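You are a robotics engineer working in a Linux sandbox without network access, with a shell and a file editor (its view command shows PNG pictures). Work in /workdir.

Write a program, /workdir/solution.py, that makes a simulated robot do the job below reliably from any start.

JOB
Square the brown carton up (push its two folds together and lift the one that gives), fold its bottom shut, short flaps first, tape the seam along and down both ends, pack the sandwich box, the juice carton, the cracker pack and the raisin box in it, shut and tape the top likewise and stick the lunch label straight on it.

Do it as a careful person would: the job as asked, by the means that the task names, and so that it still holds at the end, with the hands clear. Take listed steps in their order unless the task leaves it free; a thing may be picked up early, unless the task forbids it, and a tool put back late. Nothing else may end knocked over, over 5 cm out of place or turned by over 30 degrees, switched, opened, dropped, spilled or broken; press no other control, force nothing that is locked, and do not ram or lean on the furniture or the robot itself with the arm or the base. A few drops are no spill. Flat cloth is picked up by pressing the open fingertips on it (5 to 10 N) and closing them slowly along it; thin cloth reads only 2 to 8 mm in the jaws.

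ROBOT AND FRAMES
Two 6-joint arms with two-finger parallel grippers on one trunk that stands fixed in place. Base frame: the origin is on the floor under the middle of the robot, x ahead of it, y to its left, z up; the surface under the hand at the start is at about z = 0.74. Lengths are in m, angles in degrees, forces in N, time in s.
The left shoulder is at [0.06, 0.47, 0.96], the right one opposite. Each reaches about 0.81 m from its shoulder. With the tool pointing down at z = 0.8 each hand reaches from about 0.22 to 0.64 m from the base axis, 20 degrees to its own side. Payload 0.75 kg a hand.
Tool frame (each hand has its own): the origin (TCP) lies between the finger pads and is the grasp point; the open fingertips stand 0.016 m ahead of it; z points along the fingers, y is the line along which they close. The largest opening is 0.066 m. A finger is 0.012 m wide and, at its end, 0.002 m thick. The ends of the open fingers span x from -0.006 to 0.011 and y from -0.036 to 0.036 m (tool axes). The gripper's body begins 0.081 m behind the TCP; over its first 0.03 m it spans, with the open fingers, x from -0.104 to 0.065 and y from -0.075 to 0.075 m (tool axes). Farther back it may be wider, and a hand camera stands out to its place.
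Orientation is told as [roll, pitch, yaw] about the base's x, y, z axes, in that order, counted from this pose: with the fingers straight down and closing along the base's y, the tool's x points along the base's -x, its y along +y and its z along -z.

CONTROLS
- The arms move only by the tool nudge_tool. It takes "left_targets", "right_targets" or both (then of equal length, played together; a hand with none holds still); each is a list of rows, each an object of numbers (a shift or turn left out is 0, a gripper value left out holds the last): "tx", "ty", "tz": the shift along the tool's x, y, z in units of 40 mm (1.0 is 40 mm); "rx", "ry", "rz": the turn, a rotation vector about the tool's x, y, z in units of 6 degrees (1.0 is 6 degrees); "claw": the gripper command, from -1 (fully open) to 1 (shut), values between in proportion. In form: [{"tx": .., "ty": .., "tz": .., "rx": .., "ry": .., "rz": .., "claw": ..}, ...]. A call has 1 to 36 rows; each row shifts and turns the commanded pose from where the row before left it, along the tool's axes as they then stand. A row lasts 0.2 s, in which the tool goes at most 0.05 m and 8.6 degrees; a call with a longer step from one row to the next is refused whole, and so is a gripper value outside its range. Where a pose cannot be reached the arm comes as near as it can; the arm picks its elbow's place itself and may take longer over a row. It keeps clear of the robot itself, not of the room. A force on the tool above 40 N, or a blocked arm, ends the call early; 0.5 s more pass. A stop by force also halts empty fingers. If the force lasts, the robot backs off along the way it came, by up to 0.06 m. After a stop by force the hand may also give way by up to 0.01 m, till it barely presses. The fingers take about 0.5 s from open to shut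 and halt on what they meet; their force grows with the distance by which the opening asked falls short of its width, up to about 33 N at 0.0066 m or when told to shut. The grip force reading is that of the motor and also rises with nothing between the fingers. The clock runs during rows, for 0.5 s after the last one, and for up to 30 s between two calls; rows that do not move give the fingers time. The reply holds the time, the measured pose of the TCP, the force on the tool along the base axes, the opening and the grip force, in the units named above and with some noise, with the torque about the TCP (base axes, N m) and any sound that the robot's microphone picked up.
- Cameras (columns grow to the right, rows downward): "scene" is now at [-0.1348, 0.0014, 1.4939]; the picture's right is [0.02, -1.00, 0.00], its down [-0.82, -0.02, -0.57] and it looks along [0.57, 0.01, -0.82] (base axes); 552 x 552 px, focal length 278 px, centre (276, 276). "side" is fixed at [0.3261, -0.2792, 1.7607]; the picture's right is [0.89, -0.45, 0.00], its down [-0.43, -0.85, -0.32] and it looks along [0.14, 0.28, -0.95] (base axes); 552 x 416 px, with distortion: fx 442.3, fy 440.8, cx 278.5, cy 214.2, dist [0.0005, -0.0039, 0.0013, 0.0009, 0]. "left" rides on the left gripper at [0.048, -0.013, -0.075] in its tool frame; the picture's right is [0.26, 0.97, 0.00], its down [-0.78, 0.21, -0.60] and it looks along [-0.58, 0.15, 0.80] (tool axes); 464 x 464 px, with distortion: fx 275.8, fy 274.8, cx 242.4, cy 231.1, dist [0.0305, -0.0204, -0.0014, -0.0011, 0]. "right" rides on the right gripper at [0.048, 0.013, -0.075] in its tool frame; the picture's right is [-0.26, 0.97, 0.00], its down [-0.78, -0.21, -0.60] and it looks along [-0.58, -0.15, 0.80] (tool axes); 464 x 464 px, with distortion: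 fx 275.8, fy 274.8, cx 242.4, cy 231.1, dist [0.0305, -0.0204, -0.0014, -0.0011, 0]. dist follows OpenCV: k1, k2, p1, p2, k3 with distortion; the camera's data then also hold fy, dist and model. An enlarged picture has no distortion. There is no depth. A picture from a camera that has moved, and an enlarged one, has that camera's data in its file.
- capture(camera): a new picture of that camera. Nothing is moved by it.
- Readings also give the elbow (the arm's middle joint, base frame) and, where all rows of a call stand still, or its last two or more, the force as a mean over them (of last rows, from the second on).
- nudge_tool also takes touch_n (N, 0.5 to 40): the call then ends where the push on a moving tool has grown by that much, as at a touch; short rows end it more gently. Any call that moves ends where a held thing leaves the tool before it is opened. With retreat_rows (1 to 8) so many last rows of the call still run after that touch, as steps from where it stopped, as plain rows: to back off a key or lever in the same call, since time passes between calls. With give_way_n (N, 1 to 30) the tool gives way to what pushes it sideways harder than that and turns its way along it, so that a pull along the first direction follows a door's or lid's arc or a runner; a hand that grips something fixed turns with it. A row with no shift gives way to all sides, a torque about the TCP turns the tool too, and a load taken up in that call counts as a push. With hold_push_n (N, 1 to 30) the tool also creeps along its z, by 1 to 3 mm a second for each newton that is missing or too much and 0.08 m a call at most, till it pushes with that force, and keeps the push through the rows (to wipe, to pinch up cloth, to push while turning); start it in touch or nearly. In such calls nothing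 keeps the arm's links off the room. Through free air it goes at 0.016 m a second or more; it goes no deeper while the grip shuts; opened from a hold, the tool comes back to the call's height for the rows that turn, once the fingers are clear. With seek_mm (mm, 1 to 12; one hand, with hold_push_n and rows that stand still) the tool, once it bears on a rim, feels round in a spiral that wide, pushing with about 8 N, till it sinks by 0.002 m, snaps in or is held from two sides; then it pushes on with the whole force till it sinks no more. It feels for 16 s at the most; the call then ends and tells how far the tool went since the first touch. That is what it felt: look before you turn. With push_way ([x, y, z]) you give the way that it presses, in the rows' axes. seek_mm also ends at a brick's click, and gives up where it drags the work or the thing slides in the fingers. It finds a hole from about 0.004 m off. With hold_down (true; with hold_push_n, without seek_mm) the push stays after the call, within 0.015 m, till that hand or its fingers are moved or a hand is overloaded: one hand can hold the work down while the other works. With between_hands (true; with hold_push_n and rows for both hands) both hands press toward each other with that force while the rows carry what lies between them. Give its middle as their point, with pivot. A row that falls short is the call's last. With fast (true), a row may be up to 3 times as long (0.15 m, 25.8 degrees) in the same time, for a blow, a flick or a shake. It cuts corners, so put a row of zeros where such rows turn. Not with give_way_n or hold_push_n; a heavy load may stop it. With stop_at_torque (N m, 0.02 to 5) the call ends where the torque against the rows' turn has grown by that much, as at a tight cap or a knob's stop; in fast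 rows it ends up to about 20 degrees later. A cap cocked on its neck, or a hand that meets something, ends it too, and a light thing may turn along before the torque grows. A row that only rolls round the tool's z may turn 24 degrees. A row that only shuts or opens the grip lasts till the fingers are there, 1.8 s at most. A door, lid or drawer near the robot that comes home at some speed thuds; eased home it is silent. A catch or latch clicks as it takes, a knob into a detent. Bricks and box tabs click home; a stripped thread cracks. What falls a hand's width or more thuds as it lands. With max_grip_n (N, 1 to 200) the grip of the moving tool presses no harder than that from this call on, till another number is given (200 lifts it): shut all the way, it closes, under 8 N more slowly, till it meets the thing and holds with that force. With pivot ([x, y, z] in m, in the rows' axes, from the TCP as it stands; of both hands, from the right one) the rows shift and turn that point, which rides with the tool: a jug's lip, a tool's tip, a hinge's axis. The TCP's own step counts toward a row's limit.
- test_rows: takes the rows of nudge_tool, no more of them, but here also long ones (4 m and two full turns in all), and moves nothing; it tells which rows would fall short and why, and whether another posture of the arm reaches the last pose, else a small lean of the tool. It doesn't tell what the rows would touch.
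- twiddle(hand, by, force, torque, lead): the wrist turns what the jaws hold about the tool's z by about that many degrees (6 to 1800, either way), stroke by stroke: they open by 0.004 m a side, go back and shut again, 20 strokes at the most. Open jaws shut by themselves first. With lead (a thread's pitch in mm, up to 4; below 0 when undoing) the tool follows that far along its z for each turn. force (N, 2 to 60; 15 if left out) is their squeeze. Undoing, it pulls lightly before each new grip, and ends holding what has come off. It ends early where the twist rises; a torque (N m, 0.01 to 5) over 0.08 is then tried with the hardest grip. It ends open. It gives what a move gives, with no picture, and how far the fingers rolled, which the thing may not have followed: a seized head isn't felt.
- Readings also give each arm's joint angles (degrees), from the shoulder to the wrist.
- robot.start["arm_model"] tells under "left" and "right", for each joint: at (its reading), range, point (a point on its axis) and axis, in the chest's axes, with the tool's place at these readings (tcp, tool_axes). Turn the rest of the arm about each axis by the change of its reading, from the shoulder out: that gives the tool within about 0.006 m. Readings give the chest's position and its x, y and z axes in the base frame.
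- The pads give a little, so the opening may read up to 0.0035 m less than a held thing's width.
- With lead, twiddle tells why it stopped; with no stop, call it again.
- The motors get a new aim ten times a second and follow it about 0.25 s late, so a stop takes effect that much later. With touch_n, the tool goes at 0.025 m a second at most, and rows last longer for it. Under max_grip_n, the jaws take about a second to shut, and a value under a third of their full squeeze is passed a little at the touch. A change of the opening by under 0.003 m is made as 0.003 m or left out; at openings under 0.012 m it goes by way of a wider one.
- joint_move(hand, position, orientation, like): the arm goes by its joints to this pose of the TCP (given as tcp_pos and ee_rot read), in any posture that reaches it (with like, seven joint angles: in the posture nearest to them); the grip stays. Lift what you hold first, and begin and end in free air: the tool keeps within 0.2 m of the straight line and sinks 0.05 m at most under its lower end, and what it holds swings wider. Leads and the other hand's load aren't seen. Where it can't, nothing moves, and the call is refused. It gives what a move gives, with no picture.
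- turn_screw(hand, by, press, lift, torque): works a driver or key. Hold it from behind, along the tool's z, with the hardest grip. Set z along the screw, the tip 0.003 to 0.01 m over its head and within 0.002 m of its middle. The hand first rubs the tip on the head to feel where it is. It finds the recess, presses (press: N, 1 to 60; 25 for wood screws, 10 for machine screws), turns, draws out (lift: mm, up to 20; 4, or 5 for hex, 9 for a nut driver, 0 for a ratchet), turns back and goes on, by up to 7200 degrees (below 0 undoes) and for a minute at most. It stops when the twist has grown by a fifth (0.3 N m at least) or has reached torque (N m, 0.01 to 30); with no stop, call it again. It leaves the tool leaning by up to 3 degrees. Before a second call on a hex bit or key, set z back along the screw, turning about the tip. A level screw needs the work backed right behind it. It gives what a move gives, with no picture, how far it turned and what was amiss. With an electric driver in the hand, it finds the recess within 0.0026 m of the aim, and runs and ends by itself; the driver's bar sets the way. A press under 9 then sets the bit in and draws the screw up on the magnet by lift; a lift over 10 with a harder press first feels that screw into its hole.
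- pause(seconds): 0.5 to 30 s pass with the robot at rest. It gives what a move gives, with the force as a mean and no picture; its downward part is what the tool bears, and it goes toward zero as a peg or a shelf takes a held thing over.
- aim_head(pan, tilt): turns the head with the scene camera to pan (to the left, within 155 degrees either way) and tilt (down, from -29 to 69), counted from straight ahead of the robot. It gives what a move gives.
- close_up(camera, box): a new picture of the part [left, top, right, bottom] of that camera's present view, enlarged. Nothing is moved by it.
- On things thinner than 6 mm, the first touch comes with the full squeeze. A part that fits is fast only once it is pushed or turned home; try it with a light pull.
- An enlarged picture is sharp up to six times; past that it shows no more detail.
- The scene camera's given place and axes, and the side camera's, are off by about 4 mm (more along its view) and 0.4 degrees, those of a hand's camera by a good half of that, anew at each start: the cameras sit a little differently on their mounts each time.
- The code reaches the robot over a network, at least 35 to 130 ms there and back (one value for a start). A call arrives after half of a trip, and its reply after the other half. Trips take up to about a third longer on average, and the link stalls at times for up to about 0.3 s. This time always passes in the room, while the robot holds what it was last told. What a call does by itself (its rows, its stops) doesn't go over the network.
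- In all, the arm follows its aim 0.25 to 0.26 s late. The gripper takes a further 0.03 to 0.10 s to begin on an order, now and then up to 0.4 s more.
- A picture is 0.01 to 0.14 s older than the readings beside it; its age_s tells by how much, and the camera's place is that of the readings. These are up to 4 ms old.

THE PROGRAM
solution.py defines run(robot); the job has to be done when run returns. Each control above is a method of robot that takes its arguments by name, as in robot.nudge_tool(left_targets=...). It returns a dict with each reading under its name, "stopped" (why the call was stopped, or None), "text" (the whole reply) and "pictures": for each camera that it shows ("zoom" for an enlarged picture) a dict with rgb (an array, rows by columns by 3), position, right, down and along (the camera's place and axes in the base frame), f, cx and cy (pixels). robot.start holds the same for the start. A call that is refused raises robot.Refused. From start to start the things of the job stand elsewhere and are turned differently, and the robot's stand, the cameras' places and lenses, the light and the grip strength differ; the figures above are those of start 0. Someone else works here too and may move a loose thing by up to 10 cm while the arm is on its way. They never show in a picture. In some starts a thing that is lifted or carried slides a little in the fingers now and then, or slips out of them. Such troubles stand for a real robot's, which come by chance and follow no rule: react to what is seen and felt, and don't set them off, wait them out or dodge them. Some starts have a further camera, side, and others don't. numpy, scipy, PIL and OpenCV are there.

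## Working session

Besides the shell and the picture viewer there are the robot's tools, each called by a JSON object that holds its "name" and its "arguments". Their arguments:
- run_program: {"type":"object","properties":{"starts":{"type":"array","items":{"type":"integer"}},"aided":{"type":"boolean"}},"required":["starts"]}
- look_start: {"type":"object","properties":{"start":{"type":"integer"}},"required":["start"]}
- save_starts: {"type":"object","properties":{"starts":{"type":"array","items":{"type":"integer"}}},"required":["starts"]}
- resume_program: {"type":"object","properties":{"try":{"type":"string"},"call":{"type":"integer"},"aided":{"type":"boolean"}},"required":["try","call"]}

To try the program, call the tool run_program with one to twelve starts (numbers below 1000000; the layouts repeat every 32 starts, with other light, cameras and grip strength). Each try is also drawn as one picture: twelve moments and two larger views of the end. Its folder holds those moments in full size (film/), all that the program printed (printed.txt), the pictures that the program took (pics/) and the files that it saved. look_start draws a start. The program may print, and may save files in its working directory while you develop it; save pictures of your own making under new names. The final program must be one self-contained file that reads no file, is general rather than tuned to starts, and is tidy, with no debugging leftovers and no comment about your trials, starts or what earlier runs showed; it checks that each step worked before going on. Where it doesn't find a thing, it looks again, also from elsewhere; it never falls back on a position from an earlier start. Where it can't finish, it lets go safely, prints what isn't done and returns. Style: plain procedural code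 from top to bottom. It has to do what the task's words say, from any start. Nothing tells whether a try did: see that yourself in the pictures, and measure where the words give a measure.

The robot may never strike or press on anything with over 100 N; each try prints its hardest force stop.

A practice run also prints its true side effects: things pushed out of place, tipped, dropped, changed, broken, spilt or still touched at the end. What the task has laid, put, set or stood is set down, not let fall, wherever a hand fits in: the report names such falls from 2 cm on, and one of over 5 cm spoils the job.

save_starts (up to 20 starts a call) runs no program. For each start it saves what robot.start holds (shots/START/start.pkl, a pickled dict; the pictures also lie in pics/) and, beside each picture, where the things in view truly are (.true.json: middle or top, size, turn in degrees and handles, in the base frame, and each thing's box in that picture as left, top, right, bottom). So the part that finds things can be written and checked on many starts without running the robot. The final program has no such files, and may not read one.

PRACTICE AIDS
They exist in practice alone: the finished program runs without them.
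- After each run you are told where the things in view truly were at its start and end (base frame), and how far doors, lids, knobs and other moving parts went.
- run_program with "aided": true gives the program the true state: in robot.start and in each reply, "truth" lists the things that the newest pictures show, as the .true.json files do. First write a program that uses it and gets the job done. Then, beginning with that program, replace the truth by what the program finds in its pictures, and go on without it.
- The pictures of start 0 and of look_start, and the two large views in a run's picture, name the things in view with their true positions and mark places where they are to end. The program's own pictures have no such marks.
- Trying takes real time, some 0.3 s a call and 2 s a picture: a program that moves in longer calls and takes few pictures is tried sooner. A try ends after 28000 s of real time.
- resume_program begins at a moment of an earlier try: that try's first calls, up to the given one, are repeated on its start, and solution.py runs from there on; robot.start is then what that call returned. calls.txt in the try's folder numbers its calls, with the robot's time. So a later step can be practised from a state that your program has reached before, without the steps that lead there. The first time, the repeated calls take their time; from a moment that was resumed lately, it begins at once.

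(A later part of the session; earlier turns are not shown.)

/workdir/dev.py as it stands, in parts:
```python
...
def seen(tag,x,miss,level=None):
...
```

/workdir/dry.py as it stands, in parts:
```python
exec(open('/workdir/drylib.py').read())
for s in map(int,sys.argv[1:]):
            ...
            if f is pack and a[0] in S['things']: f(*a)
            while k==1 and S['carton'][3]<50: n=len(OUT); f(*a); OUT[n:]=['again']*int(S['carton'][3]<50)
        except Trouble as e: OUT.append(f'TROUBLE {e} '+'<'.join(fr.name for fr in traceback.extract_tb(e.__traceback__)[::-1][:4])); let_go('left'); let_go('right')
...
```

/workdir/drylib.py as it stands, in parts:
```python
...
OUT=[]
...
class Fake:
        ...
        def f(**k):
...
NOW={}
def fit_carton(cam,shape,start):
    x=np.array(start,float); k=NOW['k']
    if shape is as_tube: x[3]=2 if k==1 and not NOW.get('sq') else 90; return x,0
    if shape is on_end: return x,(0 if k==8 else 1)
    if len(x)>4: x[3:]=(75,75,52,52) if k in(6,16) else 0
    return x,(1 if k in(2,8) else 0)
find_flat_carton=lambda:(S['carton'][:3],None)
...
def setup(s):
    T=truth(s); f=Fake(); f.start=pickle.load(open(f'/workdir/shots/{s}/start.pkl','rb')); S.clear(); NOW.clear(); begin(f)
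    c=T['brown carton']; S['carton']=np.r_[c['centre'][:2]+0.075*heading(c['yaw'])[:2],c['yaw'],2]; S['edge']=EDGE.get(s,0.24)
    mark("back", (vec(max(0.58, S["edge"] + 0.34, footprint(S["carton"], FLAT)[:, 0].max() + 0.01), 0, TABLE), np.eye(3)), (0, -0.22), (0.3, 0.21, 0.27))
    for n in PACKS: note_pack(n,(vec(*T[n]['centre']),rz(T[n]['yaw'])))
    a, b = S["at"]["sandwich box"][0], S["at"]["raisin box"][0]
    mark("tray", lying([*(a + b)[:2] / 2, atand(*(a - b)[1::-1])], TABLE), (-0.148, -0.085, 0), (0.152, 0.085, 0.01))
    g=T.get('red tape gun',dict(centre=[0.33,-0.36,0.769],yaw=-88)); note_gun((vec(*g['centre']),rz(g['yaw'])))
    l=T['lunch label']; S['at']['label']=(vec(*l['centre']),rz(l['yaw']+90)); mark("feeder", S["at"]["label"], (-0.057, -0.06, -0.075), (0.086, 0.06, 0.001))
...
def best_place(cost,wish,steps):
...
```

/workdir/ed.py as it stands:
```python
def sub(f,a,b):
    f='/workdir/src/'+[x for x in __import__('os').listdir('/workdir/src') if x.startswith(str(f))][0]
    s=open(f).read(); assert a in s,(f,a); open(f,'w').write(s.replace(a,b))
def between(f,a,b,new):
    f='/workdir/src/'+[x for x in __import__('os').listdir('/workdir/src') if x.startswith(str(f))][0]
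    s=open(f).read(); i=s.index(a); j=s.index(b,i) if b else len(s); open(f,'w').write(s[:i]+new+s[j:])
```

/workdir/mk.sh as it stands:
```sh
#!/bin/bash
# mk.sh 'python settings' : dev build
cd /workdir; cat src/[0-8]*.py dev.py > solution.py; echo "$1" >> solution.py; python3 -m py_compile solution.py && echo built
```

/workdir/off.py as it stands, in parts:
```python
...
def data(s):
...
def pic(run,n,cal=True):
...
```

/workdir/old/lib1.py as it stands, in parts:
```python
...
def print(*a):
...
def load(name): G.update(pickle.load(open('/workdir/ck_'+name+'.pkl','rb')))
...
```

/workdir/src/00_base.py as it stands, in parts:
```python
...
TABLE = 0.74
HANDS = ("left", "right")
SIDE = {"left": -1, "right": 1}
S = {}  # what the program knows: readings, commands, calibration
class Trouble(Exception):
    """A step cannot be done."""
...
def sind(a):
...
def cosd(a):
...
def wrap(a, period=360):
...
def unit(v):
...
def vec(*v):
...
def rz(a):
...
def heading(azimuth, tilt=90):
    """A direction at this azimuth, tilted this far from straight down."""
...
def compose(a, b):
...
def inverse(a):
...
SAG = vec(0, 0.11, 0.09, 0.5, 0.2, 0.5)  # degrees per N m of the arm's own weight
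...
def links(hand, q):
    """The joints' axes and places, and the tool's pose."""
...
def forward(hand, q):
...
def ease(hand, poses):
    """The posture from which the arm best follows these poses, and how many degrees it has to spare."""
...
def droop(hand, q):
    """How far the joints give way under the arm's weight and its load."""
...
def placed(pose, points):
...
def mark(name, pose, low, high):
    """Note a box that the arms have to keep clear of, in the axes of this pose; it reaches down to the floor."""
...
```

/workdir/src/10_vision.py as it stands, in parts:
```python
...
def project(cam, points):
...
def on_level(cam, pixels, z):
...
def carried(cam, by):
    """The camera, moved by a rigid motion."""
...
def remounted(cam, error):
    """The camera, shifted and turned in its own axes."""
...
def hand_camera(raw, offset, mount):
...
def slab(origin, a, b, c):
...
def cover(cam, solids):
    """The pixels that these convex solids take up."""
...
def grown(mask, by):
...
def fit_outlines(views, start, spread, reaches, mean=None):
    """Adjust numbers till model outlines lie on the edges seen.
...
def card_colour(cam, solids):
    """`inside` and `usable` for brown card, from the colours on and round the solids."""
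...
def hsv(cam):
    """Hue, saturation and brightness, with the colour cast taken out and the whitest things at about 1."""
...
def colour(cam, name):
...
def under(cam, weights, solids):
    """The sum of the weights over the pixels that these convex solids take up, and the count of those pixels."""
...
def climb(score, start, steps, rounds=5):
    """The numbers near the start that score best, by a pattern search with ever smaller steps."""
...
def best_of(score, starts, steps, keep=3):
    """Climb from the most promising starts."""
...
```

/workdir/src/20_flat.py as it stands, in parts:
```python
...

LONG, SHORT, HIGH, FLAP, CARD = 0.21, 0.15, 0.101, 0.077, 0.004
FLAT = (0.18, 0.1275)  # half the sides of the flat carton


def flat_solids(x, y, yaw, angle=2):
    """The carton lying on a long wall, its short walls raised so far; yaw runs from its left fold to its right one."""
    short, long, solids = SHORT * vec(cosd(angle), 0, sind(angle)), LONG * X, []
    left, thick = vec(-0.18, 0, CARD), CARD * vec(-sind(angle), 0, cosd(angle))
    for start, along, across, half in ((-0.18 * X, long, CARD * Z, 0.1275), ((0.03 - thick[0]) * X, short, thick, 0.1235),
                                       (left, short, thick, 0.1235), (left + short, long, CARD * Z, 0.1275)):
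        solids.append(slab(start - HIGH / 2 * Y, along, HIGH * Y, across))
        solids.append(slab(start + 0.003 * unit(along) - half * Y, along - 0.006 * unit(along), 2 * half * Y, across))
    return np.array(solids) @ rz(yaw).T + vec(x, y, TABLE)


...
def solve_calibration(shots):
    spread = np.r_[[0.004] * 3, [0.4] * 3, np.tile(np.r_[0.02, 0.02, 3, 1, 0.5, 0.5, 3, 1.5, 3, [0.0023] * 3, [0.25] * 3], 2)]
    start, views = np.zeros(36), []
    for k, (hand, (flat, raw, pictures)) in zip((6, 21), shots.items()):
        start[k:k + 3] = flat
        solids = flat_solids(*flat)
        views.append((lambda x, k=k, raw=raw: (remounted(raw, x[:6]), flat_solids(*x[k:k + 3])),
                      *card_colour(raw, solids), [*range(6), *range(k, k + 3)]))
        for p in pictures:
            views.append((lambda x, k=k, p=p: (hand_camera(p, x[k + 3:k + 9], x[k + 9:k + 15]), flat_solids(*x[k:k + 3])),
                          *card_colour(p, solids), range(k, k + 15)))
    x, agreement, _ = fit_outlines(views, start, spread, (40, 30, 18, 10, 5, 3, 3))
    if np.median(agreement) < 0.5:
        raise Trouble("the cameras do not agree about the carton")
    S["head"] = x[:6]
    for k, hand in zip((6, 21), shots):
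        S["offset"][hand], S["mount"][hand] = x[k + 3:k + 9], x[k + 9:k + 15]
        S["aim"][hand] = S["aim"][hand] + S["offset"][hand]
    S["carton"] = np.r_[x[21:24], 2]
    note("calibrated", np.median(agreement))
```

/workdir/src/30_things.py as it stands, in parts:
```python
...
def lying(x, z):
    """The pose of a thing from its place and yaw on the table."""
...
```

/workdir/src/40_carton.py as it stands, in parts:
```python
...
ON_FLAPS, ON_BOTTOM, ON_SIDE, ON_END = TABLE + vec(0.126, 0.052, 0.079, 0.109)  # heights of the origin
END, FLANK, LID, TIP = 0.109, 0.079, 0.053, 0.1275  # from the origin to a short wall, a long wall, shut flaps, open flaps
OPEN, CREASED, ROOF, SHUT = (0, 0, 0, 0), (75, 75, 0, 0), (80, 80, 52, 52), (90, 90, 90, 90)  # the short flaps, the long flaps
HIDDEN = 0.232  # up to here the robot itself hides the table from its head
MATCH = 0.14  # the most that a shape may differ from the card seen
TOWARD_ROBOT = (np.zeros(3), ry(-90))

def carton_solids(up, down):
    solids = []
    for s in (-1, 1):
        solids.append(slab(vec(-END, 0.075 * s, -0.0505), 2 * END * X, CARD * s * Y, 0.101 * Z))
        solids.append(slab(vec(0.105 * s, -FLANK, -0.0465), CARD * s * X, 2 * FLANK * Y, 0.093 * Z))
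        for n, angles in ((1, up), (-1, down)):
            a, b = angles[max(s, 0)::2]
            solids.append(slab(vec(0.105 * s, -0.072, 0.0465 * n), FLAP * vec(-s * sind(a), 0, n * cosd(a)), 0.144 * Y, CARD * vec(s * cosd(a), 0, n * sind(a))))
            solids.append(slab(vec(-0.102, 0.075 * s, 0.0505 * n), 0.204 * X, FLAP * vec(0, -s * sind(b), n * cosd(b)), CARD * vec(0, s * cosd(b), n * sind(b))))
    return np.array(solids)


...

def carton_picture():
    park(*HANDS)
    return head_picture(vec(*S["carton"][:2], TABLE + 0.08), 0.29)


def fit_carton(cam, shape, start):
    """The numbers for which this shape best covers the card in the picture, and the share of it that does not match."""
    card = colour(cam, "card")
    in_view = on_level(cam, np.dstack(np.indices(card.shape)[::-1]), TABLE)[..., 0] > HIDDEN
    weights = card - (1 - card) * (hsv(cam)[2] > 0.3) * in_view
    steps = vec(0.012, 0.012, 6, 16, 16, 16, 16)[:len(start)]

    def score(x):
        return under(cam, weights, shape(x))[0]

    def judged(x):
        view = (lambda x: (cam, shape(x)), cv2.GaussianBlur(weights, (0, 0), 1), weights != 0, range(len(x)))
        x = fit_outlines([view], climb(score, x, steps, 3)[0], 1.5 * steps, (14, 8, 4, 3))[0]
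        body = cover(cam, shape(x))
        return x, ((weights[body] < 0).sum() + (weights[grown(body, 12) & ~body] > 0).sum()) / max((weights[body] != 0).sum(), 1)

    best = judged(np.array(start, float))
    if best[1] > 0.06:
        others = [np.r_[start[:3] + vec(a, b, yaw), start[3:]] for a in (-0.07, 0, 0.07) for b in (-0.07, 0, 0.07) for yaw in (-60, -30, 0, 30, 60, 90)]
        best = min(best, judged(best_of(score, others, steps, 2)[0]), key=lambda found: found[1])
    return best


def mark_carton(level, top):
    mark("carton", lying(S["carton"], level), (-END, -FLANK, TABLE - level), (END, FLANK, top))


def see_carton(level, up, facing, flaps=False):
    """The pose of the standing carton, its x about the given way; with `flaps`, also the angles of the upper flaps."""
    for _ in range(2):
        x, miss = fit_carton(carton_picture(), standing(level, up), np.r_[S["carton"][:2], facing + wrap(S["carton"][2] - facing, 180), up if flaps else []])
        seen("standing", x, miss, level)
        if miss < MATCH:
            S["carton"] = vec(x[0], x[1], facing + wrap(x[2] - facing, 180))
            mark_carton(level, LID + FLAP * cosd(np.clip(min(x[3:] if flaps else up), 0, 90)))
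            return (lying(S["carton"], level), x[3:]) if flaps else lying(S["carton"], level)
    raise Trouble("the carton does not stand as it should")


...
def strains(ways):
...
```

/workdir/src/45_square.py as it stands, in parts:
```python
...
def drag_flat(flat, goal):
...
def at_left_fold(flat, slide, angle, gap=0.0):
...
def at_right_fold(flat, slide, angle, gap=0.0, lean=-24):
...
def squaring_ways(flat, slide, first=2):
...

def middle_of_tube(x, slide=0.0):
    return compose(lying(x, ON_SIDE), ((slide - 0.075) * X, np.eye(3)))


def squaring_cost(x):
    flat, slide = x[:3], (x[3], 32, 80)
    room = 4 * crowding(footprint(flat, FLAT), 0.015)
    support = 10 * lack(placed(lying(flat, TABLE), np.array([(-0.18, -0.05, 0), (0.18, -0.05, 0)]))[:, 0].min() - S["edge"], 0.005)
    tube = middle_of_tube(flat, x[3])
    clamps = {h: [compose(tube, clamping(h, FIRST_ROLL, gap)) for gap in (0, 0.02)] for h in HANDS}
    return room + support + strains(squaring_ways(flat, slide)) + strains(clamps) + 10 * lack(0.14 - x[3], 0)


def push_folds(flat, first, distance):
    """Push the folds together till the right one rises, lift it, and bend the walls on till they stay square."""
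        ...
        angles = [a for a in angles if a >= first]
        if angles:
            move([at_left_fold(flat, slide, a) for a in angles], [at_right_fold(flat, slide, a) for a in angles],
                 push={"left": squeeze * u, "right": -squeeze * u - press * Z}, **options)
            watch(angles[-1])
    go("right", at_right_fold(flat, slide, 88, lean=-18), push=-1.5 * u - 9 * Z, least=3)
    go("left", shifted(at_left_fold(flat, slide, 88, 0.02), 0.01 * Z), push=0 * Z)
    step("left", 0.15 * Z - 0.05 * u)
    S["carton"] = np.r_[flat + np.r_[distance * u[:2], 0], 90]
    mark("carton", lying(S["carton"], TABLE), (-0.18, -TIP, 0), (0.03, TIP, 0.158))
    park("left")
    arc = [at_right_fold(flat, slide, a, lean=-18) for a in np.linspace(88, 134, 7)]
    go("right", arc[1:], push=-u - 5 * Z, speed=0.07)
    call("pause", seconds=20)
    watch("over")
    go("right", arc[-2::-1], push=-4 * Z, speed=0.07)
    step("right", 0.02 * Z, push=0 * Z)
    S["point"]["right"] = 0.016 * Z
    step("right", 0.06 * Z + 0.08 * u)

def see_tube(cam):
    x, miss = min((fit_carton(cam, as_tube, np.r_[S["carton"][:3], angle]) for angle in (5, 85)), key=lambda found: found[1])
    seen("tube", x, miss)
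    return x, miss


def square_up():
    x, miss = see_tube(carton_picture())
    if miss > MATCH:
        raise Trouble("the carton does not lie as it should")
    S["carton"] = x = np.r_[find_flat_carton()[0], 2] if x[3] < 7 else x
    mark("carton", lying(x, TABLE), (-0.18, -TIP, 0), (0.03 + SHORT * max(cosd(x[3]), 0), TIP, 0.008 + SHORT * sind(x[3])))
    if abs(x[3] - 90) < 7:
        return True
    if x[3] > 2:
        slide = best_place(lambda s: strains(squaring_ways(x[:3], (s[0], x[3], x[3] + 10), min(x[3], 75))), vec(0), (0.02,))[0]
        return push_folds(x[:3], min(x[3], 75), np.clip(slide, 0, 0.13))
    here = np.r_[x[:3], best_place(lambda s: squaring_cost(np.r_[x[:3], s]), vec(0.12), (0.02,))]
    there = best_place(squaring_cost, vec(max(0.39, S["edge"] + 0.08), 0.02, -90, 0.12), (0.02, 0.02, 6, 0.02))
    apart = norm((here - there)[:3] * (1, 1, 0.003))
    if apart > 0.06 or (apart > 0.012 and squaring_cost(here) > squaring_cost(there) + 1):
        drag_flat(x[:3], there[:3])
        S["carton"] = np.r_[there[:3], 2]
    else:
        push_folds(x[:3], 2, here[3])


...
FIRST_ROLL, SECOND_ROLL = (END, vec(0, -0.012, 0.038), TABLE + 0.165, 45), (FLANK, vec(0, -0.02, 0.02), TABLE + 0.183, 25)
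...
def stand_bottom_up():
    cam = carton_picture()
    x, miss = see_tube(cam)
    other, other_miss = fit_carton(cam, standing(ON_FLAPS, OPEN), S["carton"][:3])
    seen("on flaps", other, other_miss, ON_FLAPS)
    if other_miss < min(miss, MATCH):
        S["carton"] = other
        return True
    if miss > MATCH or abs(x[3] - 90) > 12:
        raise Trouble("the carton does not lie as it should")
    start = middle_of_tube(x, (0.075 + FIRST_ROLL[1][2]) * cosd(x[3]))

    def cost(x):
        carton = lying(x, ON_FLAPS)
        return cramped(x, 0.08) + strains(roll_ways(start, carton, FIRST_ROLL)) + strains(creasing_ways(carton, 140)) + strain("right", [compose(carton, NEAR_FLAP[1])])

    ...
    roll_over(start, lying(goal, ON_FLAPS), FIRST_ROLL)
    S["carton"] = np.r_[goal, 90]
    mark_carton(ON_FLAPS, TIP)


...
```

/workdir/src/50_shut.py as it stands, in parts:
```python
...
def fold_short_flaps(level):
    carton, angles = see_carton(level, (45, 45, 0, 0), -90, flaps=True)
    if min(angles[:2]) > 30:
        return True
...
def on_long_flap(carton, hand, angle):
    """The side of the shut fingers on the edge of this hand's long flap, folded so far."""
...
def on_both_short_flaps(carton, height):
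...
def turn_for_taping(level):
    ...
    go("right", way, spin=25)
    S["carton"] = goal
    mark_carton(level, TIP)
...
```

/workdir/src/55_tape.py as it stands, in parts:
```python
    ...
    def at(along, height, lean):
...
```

View /workdir/v/a.png

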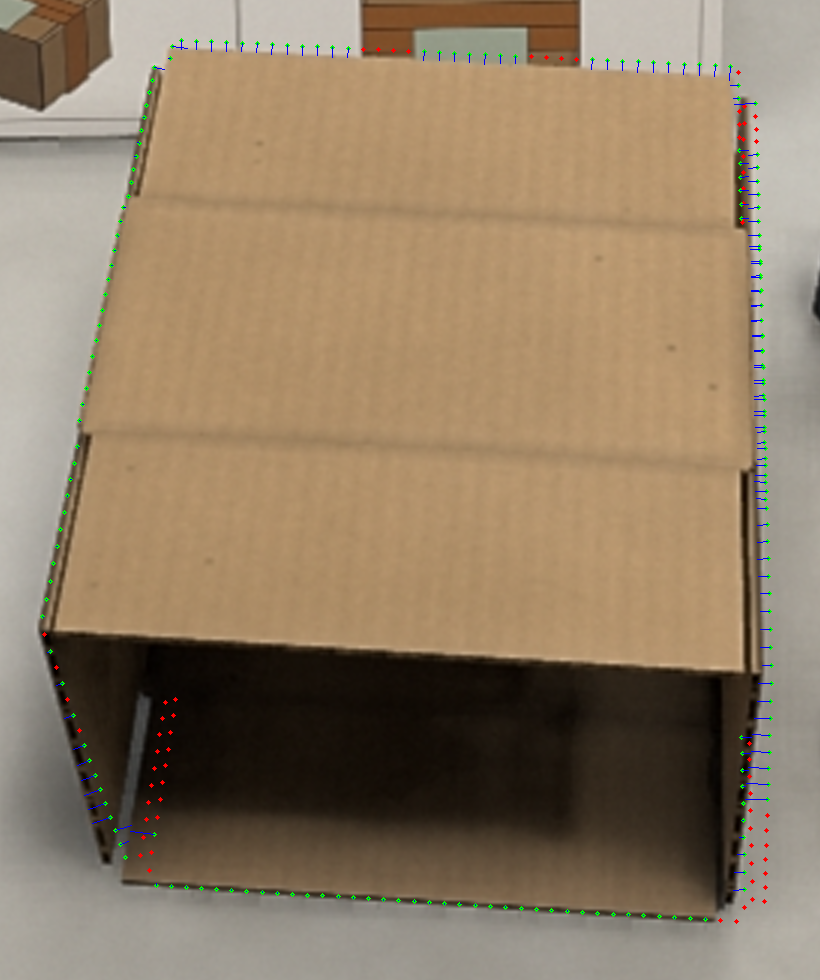

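```bash
cd /workdir && python3 - <<'EOF'
from ed import *
between(40,'def carton_solids','def carton_picture','''def carton_solids(flaps, depth):
    """The body, reaching so far below the origin, and the four upper flaps at these angles."""
    solids = [slab(vec(-END, -FLANK, -depth), 2 * END * X, 2 * FLANK * Y, (depth + 0.05) * Z)]
    for s, a, b in zip((-1, 1), flaps[:2], flaps[2:]):
        solids.append(slab(vec(0.105 * s, -0.074, 0.0465), FLAP * vec(-s * sind(a), 0, cosd(a)), 0.148 * Y, CARD * vec(s * cosd(a), 0, sind(a))))
        solids.append(slab(vec(-0.103, 0.075 * s, 0.0505), 0.206 * X, FLAP * vec(0, -s * sind(b), cosd(b)), CARD * vec(0, s * cosd(b), sind(b))))
    return np.array(solids)


def standing(level, flaps):
    """The shape of the standing carton, for numbers that give its place, its yaw and perhaps its upper flaps' angles."""
    return lambda x: placed(lying(x, level), carton_solids(x[3:] if len(x) > 3 else flaps, level - TABLE))


def on_end(x):
    return placed(compose(lying(x, ON_END), TOWARD_ROBOT), carton_solids(OPEN, LID))


def as_tube(x):
    """The carton lying on a long wall, its short walls raised by the fourth number."""
    angle = np.clip(x[3], 2, 135)
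    long, short = (LONG + 2 * CARD * sind(angle)) * X, SHORT * vec(cosd(angle), 0, sind(angle)) + (CARD + CARD * sind(angle)) * Z
    return placed(lying(x, TABLE), slab(-(long + short[0] * X) / 2 - 0.126 * Y, long, 0.252 * Y, short)[None])


''')
between(40,'def fit_carton','def mark_carton','''def fit_carton(cam, shape, start):
    """The numbers for which this shape best covers the card in the picture, and the share of its rim that does not match."""
    card = colour(cam, "card")
    in_view = on_level(cam, np.dstack(np.indices(card.shape)[::-1]), TABLE)[..., 0] > HIDDEN
    weights = card - (1 - card) * (hsv(cam)[2] > 0.3) * in_view
    steps = vec(0.012, 0.012, 6, 10, 10, 10, 10)[:len(start)]

    def score(x):
        return under(cam, weights, shape(x))[0] - 0.5 * np.abs(x - start)[3:].sum()

    def judged(x):
        x = climb(score, x, steps * (np.arange(len(x)) < 3), 2)[0]
        for k in range(3, len(x)):
            x = max([x] + [np.r_[x[:k], angle, x[k + 1:]] for angle in range(0, 91, 10)], key=score)
        view = (lambda x: (cam, shape(x)), cv2.GaussianBlur(weights, (0, 0), 1), weights != 0, range(len(x)))
        x = fit_outlines([view], climb(score, x, steps, 3)[0], steps, (10, 6, 4))[0]
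        body = cover(cam, shape(x))
        rim = np.r_[-weights[grown(body, -2) & ~grown(body, -14)], weights[grown(body, 14) & ~grown(body, 2)]]
        return x, (rim > 0).sum() / max((rim != 0).sum(), 1) if (weights[body] > 0).mean() > 0.4 else 1.0

    best = judged(np.array(start, float))
    if best[1] > MATCH / 2:
        others = [np.r_[start[:3] + vec(a, b, yaw), start[3:]] for a in (-0.07, 0, 0.07) for b in (-0.07, 0, 0.07) for yaw in (-40, 0, 40)]
        best = min(best, judged(best_of(score, others, steps, 2)[0]), key=lambda found: found[1])
    return best


''')
sub(40,'''standing(level, up), np.r_[S["carton"][:2], facing + wrap(S["carton"][2] - facing, 180), up if flaps else []])''','''standing(level, up), np.r_[S["carton"][:2], facing + wrap(S["carton"][2] - facing, 180), up if flaps else []])''')
sub(20,'''def flat_solids(x, y, yaw, angle=2):
    """The carton lying on a long wall, its short walls raised so far; yaw runs from its left fold to its right one."""
    short, long, solids = SHORT * vec(cosd(angle), 0, sind(angle)), LONG * X, []
    left, thick = vec(-0.18, 0, CARD), CARD * vec(-sind(angle), 0, cosd(angle))
    for start, along, across, half in ((-0.18 * X, long, CARD * Z, 0.1275), ((0.03 - thick[0]) * X, short, thick, 0.1235),
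                                       (left, short, thick, 0.1235), (left + short, long, CARD * Z, 0.1275)):
        solids.append(slab(start - HIGH / 2 * Y, along, HIGH * Y, across))
        solids.append(slab(start + 0.003 * unit(along) - half * Y, along - 0.006 * unit(along), 2 * half * Y, across))
''','''def flat_solids(x, y, yaw):
    """The walls and flaps of the flat carton; yaw runs from its left fold to its right one."""
    short, long, left, solids = SHORT * vec(cosd(2), 0, sind(2)), LONG * X, vec(-0.18, 0, CARD), []
    for start, along, half in ((-0.18 * X, long, 0.1275), (0.03 * X, short, 0.1235), (left, short, 0.1235), (left + short, long, 0.1275)):
        solids.append(slab(start - HIGH / 2 * Y, along, HIGH * Y, CARD * Z))
        solids.append(slab(start + 0.003 * unit(along) - half * Y, along - 0.006 * unit(along), 2 * half * Y, CARD * Z))
''')
sub(20,'S["carton"] = np.r_[x[21:24], 2]','S["carton"] = x[21:24]')
between(45,'def middle_of_tube','def squaring_cost','''def moved_along(x, by):
    return x[:3] + np.r_[by * heading(x[2])[:2], 0]


def mark_tube(x, angle):
    half = END + SHORT / 2 * abs(cosd(angle))
    mark("carton", lying(x, TABLE), (-half, -TIP), (half, TIP, 2 * CARD + SHORT * sind(angle)))


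''')
sub(45,'tube = middle_of_tube(flat, x[3])','tube = lying(moved_along(flat, x[3] - SHORT / 2), ON_SIDE)')
sub(45,'''    S["carton"] = np.r_[flat + np.r_[distance * u[:2], 0], 90]
    mark("carton", lying(S["carton"], TABLE), (-0.18, -TIP, 0), (0.03, TIP, 0.158))
''','''    S["carton"] = moved_along(flat, distance - SHORT / 2)
    mark_tube(S["carton"], 90)
''')
between(45,'def see_tube','    here = np','''def see_tube(cam):
    x, miss = fit_carton(cam, as_tube, np.r_[S["carton"], 45])
    seen("tube", x, miss)
    return x[:3], x[3], miss


def square_up():
    x, angle, miss = see_tube(carton_picture())
    if miss > MATCH:
        raise Trouble("the carton does not lie as it should")
    if angle < 8:
        x, angle = find_flat_carton()[0], 2
    S["carton"] = x
    mark_tube(x, angle)
    if abs(angle - 90) < 8:
        return True
    if angle > 2:
        flat, first = moved_along(x, SHORT / 2 * (1 - cosd(angle))), min(angle, 75)
        slide = best_place(lambda s: strains(squaring_ways(flat, (s[0], first, first + 10), first)), vec(0), (0.02,))[0]
        return push_folds(flat, first, np.clip(slide, 0, 0.13))
''')
sub(45,'''    here = np.r_[x[:3], best_place(lambda s: squaring_cost(np.r_[x[:3], s]), vec(0.12), (0.02,))]''','''    here = np.r_[x, best_place(lambda s: squaring_cost(np.r_[x, s]), vec(0.12), (0.02,))]''')
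sub(45,'''        drag_flat(x[:3], there[:3])
        S["carton"] = np.r_[there[:3], 2]
    else:
        push_folds(x[:3], 2, here[3])''','''        drag_flat(x, there[:3])
        S["carton"] = there[:3]
    else:
        push_folds(x, 2, here[3])''')
sub(45,'''    x, miss = see_tube(cam)
    other, other_miss = fit_carton(cam, standing(ON_FLAPS, OPEN), S["carton"][:3])''','''    x, angle, miss = see_tube(cam)
    other, other_miss = fit_carton(cam, standing(ON_FLAPS, OPEN), S["carton"])''')
sub(45,'abs(x[3] - 90) > 12','abs(angle - 90) > 12')
sub(45,'start = middle_of_tube(x, (0.075 + FIRST_ROLL[1][2]) * cosd(x[3]))','mark_tube(x, angle)\n    start = lying(moved_along(x, FIRST_ROLL[1][2] * cosd(angle)), ON_SIDE)')
sub(45,'S["carton"] = np.r_[goal, 90]','S["carton"] = goal')
sub(50,'(45, 45, 0, 0), -90','CREASED, -90')
s=open('drylib.py').read()
s=s.replace("c['yaw'],2]","c['yaw']]").replace("x[3]=2 if k==1 and not NOW.get('sq') else 90","x[3]=2 if k==1 else 90")
open('drylib.py','w').write(s)
s=open('dry.py').read()
s=s.replace("while k==1 and S['carton'][3]<50: n=len(OUT); f(*a); OUT[n:]=['again']*int(S['carton'][3]<50)","while k==1 and S['things']['carton'][1][2]<0.4: n=len(OUT); f(*a); del OUT[n:]")
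open('dry.py','w').write(s)
EOF
cat > t1.py <<'EOF'
exec(open('off.py').read())
def T(c):
    T=c['T']; return (vec(*T['brown carton']['centre'])+T['back wall']['centre'])/2 if 'back wall' in T else T['brown carton']['centre'],T['brown carton']['yaw']
for R,n,shape,x0 in (('058_start4',91,as_tube,(0.4,-0.02,-94,45)),('058_start4',91,standing(ON_FLAPS,OPEN),(0.4,-0.02,-94)),('058_start4',56,as_tube,(0.46,0.01,-88,45)),('057_start13',95,as_tube,(0.41,-0.05,-84,45)),('057_start13',119,as_tube,(0.345,-0.01,-90,45)),('057_start13',120,standing(ON_FLAPS,OPEN),(0.345,-0.01,-90,75,75,0,0)),('057_start13',130,standing(ON_FLAPS,OPEN),(0.345,-0.01,-90,75,75,0,0)),('057_start13',130,standing(ON_FLAPS,OPEN),(0.4,0.05,-60,75,75,0,0))):
    c=pic(R,n); t=time.time(); x,m=fit_carton(c,shape,vec(*x0)); print(x,round(m,3),T(c),round(time.time()-t,2))
note=lambda *a:None
for s in (34,5,11,14):
    D=data(s); c=D['label'][1]['brown carton']; tr=np.r_[c['centre'][:2]+0.075*heading(c['yaw'])[:2],c['yaw']]
    cam=remounted(D['shots']['right'][1],D['cal'][0]); x,m=fit_carton(cam,as_tube,np.r_[tr,45]); print(s,x,tr,m)
EOF
python3 t1.py; python3 dry.py 13 | tail -2
```

```text
[  0.4021  -0.0045 -93.8591  94.8994] 0.08 ([0.395, -0.01, 0.742], -94.0) 0.18
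[   0.352    -0.0082 -102.1049] 0.288 ([0.395, -0.01, 0.742], -94.0) 0.16
[  0.464    0.0148 -88.0497   2.5668] 0.021 ([0.454, 0.088, 0.742], -88.0) 0.1
[  0.3967  -0.0275 -82.3603  92.2052] 0.057 ([0.395, -0.028, 0.742], -82.0) 0.1
[ 0.3971 -0.0144  0.0265 71.8425] 0.132 ([0.263, -0.007, 0.866], -90.0) 0.16
[  0.3438  -0.0083 -90.0166   2.854   -0.4433   0.       2.9668] 0.033 ([0.263, -0.007, 0.866], -90.0) 0.11
[  0.3479  -0.0113 -89.9218  75.      75.      70.0518   4.3989] 0.029 ([0.264, -0.006, 0.866], -89.0) 0.12
[  0.3482  -0.0116 -90.0798  75.      75.      70.0383   4.5719] 0.032 ([0.264, -0.006, 0.866], -89.0) 0.12
34 [  0.253   -0.0434 -99.4327  29.5789] [   0.301    -0.0579 -100.    ] 0.06752240619778217
5 [   0.2541   -0.0948 -115.9863   28.5964] [   0.2993   -0.122  -115.    ] 0.08899784562811083
11 [   0.2691   -0.0328 -114.6007   19.8959] [   0.2935   -0.0465 -114.    ] 0.0682219605534295
14 [   0.3648   -0.1083 -112.2333    4.2697] [   0.3579   -0.1085 -112.    ] 0.0017440592980161324
17 <right gap -0.002 ends 0.142 -0.002> ; <left gap -0.002 ends 0.112 -0.002>
clock 729 cpu 13
```

```bash
cd /workdir && cat > t3.py <<'EOF'
exec(open('off.py').read())
note=lambda *a:None
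SS=(0,1,34,3,4,5,6,7,8,9,10,11,12,14)
def flat2(x,y,yaw,d):
    short, long, left, solids = (SHORT+d[1]) * vec(cosd(2), 0, sind(2)), (LONG+d[0]) * X, vec(-0.18-(d[0]+d[1])/2, 0, CARD), []
    l0=left*(1,0,0)
    for start, along, half in ((l0, long, 0.1275+d[2]), (l0+long, short, 0.1235+d[3]), (left, short, 0.1235+d[3]), (left + short, long, 0.1275+d[2])):
        solids.append(slab(start - HIGH / 2 * Y, along, HIGH * Y, CARD * Z))
        solids.append(slab(start + 0.003 * unit(along) - half * Y, along - 0.006 * unit(along), 2 * half * Y, CARD * Z))
    return np.array(solids) @ rz(yaw).T + vec(x, y, TABLE+d[4])
S.update(load={h:(0,0*Z) for h in HANDS},point={h:0*Z for h in HANDS},push={h:0*Z for h in HANDS})
def torque(h,q):
    global SAG
    s=SAG; SAG=np.ones(6); t=droop(h,q); SAG=s; return t
NS=20
start=[np.zeros(NS)]; spread=[np.r_[[0.003]*5,[0.002]*3,[0.3]*5,[0.003]*3,[0.003]*4]]; views=[]
per=np.r_[[0.004] * 3, [0.4] * 3, 0.0004,0.0004,0.3, np.tile(np.r_[1, 0.5, 0.5, 3, 1.5, 3, [0.0023] * 3, [0.25] * 3], 2)]
def hc(p,off,mount,x):
    h,q=p['hand'],p['joints']; qq=q+off+np.r_[0,x[8:13]]*p['tq']
    ax,at,(P,R)=links(h,qq); P=P+x[13]*unit(at[2]-at[1])+x[14]*unit(at[3]-at[2])+x[15]*R[:,2]+x[16:19]*(1,SIDE[h],1)
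    return remounted(carried(p,compose((P,R),inverse(forward(h,q)))),mount)
for s in SS:
    D=data(s); c=D['label'][1]['brown carton']; tr=np.r_[c['centre'][:2]+0.075*heading(c['yaw'])[:2],c['yaw']]
    k=sum(map(len,start)); head,off,mount=D['cal']
    start.append(np.r_[head,tr,off['left'],mount['left'],off['right'],mount['right']]); spread.append(per)
    for j,h in ((k+9,'left'),(k+21,'right')):
        flat,raw,pics=D['shots'][h]; sol=flat_solids(*tr)
        if h=='left': views.append((lambda x,k=k,raw=raw:(remounted(raw,x[k:k+6]),flat2(*x[k+6:k+9],x[:5]+np.r_[x[5],0,x[6],x[6],0])),*card_colour(raw,sol),[*range(7),*range(k,k+9)]))
        for p in pics:
            p['tq']=torque(h,p['joints'])
            views.append((lambda x,k=k,j=j,p=p:(hc(p,x[j:j+6],x[j+6:j+12],x),flat2(*x[k+6:k+9],x[:5])),*card_colour(hand_camera(p,off[h],mount[h]),sol),[*range(5),*range(8,19),*range(k+6,k+9),*range(j,j+12)]))
x0=np.concatenate(start); sp=np.concatenate(spread); mean=np.zeros_like(x0)
for i in range(len(SS)): mean[NS+33*i+6:NS+33*i+9]=x0[NS+33*i+6:NS+33*i+9]
t=time.time(); x,ag,hits=fit_outlines(views,x0,sp,(12,8,5,3,3),mean); print(time.time()-t,np.median(ag))
print('dims',x[:8]*1e3,'\nsag',x[8:13],'links',x[13:19]*1e3)
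P=x[NS:].reshape(len(SS),33); print('mean',(P-mean[NS:].reshape(P.shape)).mean(0)/per,'\nstd',(P-mean[NS:].reshape(P.shape)).std(0)/per)
pickle.dump(x,open('/tmp/joint.pkl','wb'))
EOF
python3 t3.py
```

```text
15.929783344268799 0.8943880675356487
dims [ 0.1418 -0.4892 -1.4188 -1.2994 -0.1249  0.7677 -0.3913  0.    ] 
sag [ 0.0021 -0.0122  0.0842  0.1815 -0.0811] links [-1.3619 -1.4521  0.7955  0.5547  0.9606 -0.3695]
mean [-0.0025 -0.057   0.027   0.0638  0.0011 -0.2157 -0.0079 -0.0813 -0.1582 -0.1443 -0.1508 -0.0945  0.1516  0.046   0.1646 -0.0597 -0.0012 -0.2245 -0.0073  0.0427  0.0223 -0.0779  0.0019 -0.2429
 -0.0116  0.2525 -0.4034 -0.3555 -0.0087  0.2288  0.0035 -0.0909 -0.0679] 
std [0.2579 0.3193 0.4558 0.5175 0.3427 0.4825 0.3361 0.3164 0.4408 0.8766 0.6314 0.8649 0.7365 0.6591 0.8142 0.5649 0.6124 0.9428 0.4209 0.3723 0.2426 0.6389 0.4963 0.8574 0.5142 0.9256 0.6944 0.3408
 0.4518 1.2868 0.3058 0.2755 0.2075]
```

```bash
cd /workdir && python3 - <<'EOF'
from ed import *
sub(20,'0.1275), (0.03 * X, short, 0.1235), (left, short, 0.1235), (left + short, long, 0.1275))','TIP), (0.03 * X, short, TIP - CARD), (left, short, TIP - CARD), (left + short, long, TIP))')
sub(20,'LONG, SHORT, HIGH, FLAP, CARD = 0.21, 0.15, 0.101, 0.077, 0.004\nFLAT = (0.18, 0.1275)','LONG, SHORT, HIGH, FLAP, CARD = 0.21, 0.15, 0.101, 0.0755, 0.004\nTIP = HIGH / 2 + FLAP\nFLAT = (0.18, TIP)')
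sub(40,'END, FLANK, LID, TIP = 0.109, 0.079, 0.053, 0.1275  # from the origin to a short wall, a long wall, shut flaps, open flaps','END, FLANK, LID = 0.109, 0.079, 0.053  # from the origin to a short wall, a long wall and the shut flaps')
sub(40,'- 0.126 * Y, long, 0.252 * Y, short','- TIP * Y, long, 2 * TIP * Y, short')
sub(45,'''    x, miss = fit_carton(cam, as_tube, np.r_[S["carton"], 45])
''','''    x, miss = min((fit_carton(cam, as_tube, np.r_[S["carton"], angle]) for angle in (2, 88)), key=lambda found: found[1])
''')
EOF
cat > t2.py <<'EOF'
exec(open('off.py').read())
note=lambda *a:None
SS=(0,1,34,3,4,5,6,7,8,9,10,11,12,14); J=pickle.load(open('/tmp/joint.pkl','rb')); P=J[20:].reshape(14,33); E=[]
for s,p in zip(SS,P):
    D=data(s); tr=p[6:9]
    S.update(offset={},mount={},aim={h:np.zeros(6) for h in HANDS}); solve_calibration(D['shots']); e=list((S['carton']-tr)[:2]*1000)
    cam=D['shots']['right'][1]; C=lying((0.36,-0.05,-28),ON_FLAPS); F=vec(0.38,0,-90)
    for h,pose,z in (('left',at_left_fold(F,(0.12,32,80),2),0),('right',at_right_fold(F,(0.12,32,80),2),0),('right',on_both_short_flaps(C,0),1),('left',on_long_flap(C,'left',0),1)):
        pt=pose[0]; believed=on_level(remounted(cam,S['head']),project(remounted(cam,p[:6]),pt),pt[2])
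        q=ease(h,[(believed,pose[1])])[0]; true=forward(h,q-S['offset'][h]+(p[9:15] if h=='left' else p[21:27]))[0]
        e+=list((true-pt)*1000)
    E.append(e)
E=np.array(E); print(E.round(0).astype(int)); print(E.mean(0).round(1),'\n',E.std(0).round(1))
EOF
python3 t2.py
```

```text
[[-2  0  1  0  0  0 -1  3  0 -1  3  1  0  0]
 [ 0 -4  0 -2  0  1 -2  1 -1 -2  2  1 -2 -1]
 [ 0  1  1  0  1  0  1  1  0  0  1  0  0  1]
 [ 0 -1  1 -1  0  1  0  1  0  0  1  1 -1  0]
 [ 5  2  1 -1  0  0 -1  1  0 -1  0  0 -2  0]
 [-6 -1 -1  1  1 -2 -1  1 -1 -1  2  0  1  1]
 [ 2 -1  1 -1  0  1  0  0  0  0  0  0 -1  0]
 [-4 -6  0 -2  0 -2 -3  4 -3 -4  5  2 -2  0]
 [ 2  0  1  0  1  1  0  0  1  0  0  0  0  1]
 [-5 -2 -1  0  1 -1 -2  4 -1 -2  4  0  1  0]
 [ 3  3  2  0  1  2  1  0  2  1 -1  0 -1  0]
 [ 2 -1  2 -2  0  1  0  1  0  0  1  0 -3  0]
 [ 2  3  1  1  1  1  1 -1  1  1 -1  0  1  1]
 [ 4  0  2 -1  0  1  1 -1  1  1 -1  1 -2  0]]
[ 0.2 -0.7  0.7 -0.5  0.3  0.4 -0.5  1.  -0.  -0.5  1.1  0.5 -0.7  0.2] 
 [3.4 2.3 0.8 0.9 0.4 1.  1.3 1.4 1.1 1.3 1.7 0.5 1.1 0.4]
```

```bash
cd /workdir && ./mk.sh ""
```

```text
built
```

{"name": "run_program", "arguments": {"starts": [4], "aided": true}}

```text
start 4: the program ran to its end; ended at 675 s after 357 calls; force stops 0; side effects: none; picture: runs/059_start4/film.png
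truly, at the start (base frame, m): brown carton middle [0.454, 0.088, 0.742], turned -88.0 degrees; sandwich box middle [0.513, 0.387, 0.764], turned -86.0 degrees; brown carton inside top [0.409, 0.086, 0.819], turned -88.0 degrees; juice carton middle [0.435, 0.382, 0.763], turned -86.0 degrees; cracker pack middle [0.362, 0.378, 0.758], turned -86.0 degrees; raisin box middle [0.292, 0.373, 0.755], turned -86.0 degrees; lunch label middle [0.497, -0.257, 0.815], turned -59.0 degrees; lunch tray middle [0.405, 0.38, 0.745], turned -86.0 degrees; brown carton back bottom flap middle [0.37, -0.065, 0.751], turned to 0.4 degrees (shut 90.0, open 0.0); brown carton front bottom flap middle [0.365, 0.085, 0.742], turned to 0.0 degrees (shut 90.0, open 0.0); brown carton left bottom flap middle [0.368, 0.115, 0.748], turned to 0.0 degrees (shut 90.0, open 0.0); brown carton back wall middle [0.459, -0.062, 0.751], turned to 178.0 degrees (shut 90.0, open 0.0); brown carton left wall middle [0.453, 0.118, 0.748], turned to 2.0 degrees (shut 90.0, open 0.0); brown carton left top flap middle [0.538, 0.121, 0.748], turned to 0.0 degrees (shut 90.0, open 0.0); teal t-shirt middle [0.708, 0.509, 0.788], its own corners (two of the hem, then the upper outer ends) [[0.716, 0.415, 0.748], [0.689, 0.519, 0.746], [0.837, 0.428, 0.756], [0.648, 0.44, 0.745]], the middle of its top edge [0.74, 0.619, 0.749], 12% lying open; brown carton front top flap middle [0.543, 0.091, 0.742], turned to 0.0 degrees (shut 90.0, open 0.0)
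truly, at the end (base frame, m): brown carton middle [0.33, -0.012, 0.849], turned 72.0 degrees; sandwich box middle [0.513, 0.387, 0.764], turned -86.0 degrees; brown carton inside top [0.312, 0.075, 0.845], turned 72.0 degrees; juice carton middle [0.435, 0.382, 0.763], turned -86.0 degrees; cracker pack middle [0.362, 0.378, 0.758], turned -86.0 degrees; raisin box middle [0.292, 0.373, 0.755], turned -86.0 degrees; lunch label middle [0.497, -0.257, 0.815], turned -59.0 degrees; red tape gun middle [0.309, -0.313, 0.769], turned -103.0 degrees; lunch tray middle [0.405, 0.38, 0.745], turned -86.0 degrees; brown carton right bottom flap middle [0.311, 0.08, 0.917], turned to 89.7 degrees (shut 90.0, open 0.0); brown carton back bottom flap middle [0.318, 0.114, 0.85], turned to 90.0 degrees (shut 90.0, open 0.0); brown carton back wall middle [0.378, 0.134, 0.848], turned to 92.6 degrees (shut 90.0, open 0.0); brown carton right wall middle [0.356, 0.066, 0.955], turned to 87.4 degrees (shut 90.0, open 0.0); brown carton front bottom flap middle [0.294, 0.04, 0.847], turned to 90.0 degrees (shut 90.0, open 0.0)
truly, parts that move: brown carton back bottom flap turns from 90 (shut) to 0 (open) degrees: 0.4 at the start, 0.3 to 90.4 on the way, 90 at the end; brown carton front bottom flap turns from 90 (shut) to 0 (open) degrees: 0 at the start, -1.4 to 90.3 on the way, 90 at the end; brown carton left bottom flap turns from 90 (shut) to 0 (open) degrees: 0 at the start, 0 to 129.6 on the way, 89.7 at the end; brown carton back wall turns from 90 (shut) to 0 (open) degrees: 178 at the start, 45 to 178 on the way, 92.6 at the end; brown carton left wall turns from 90 (shut) to 0 (open) degrees: 2 at the start, 2 to 135 on the way, 87.4 at the end; brown carton left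 top flap turns from 90 (shut) to 0 (open) degrees: 0 at the start, 0 to 1.3 on the way, 1.1 at the end; brown carton front top flap turns from 90 (shut) to 0 (open) degrees: 0 at the start, -0.8 to 10.3 on the way, 1.4 at the end; brown carton back top flap turns from 90 (shut) to 0 (open) degrees: 0 at the start, -4.6 to 10.9 on the way, 1.4 at the end
Stopped, since the carton does not lie as it should. Not done: stand it upright; pack the sandwich box; pack the juice carton; pack the cracker pack; pack the raisin box; fold the short top flaps; turn it for taping; fold the long top flaps; tape the top; stick the label on
```

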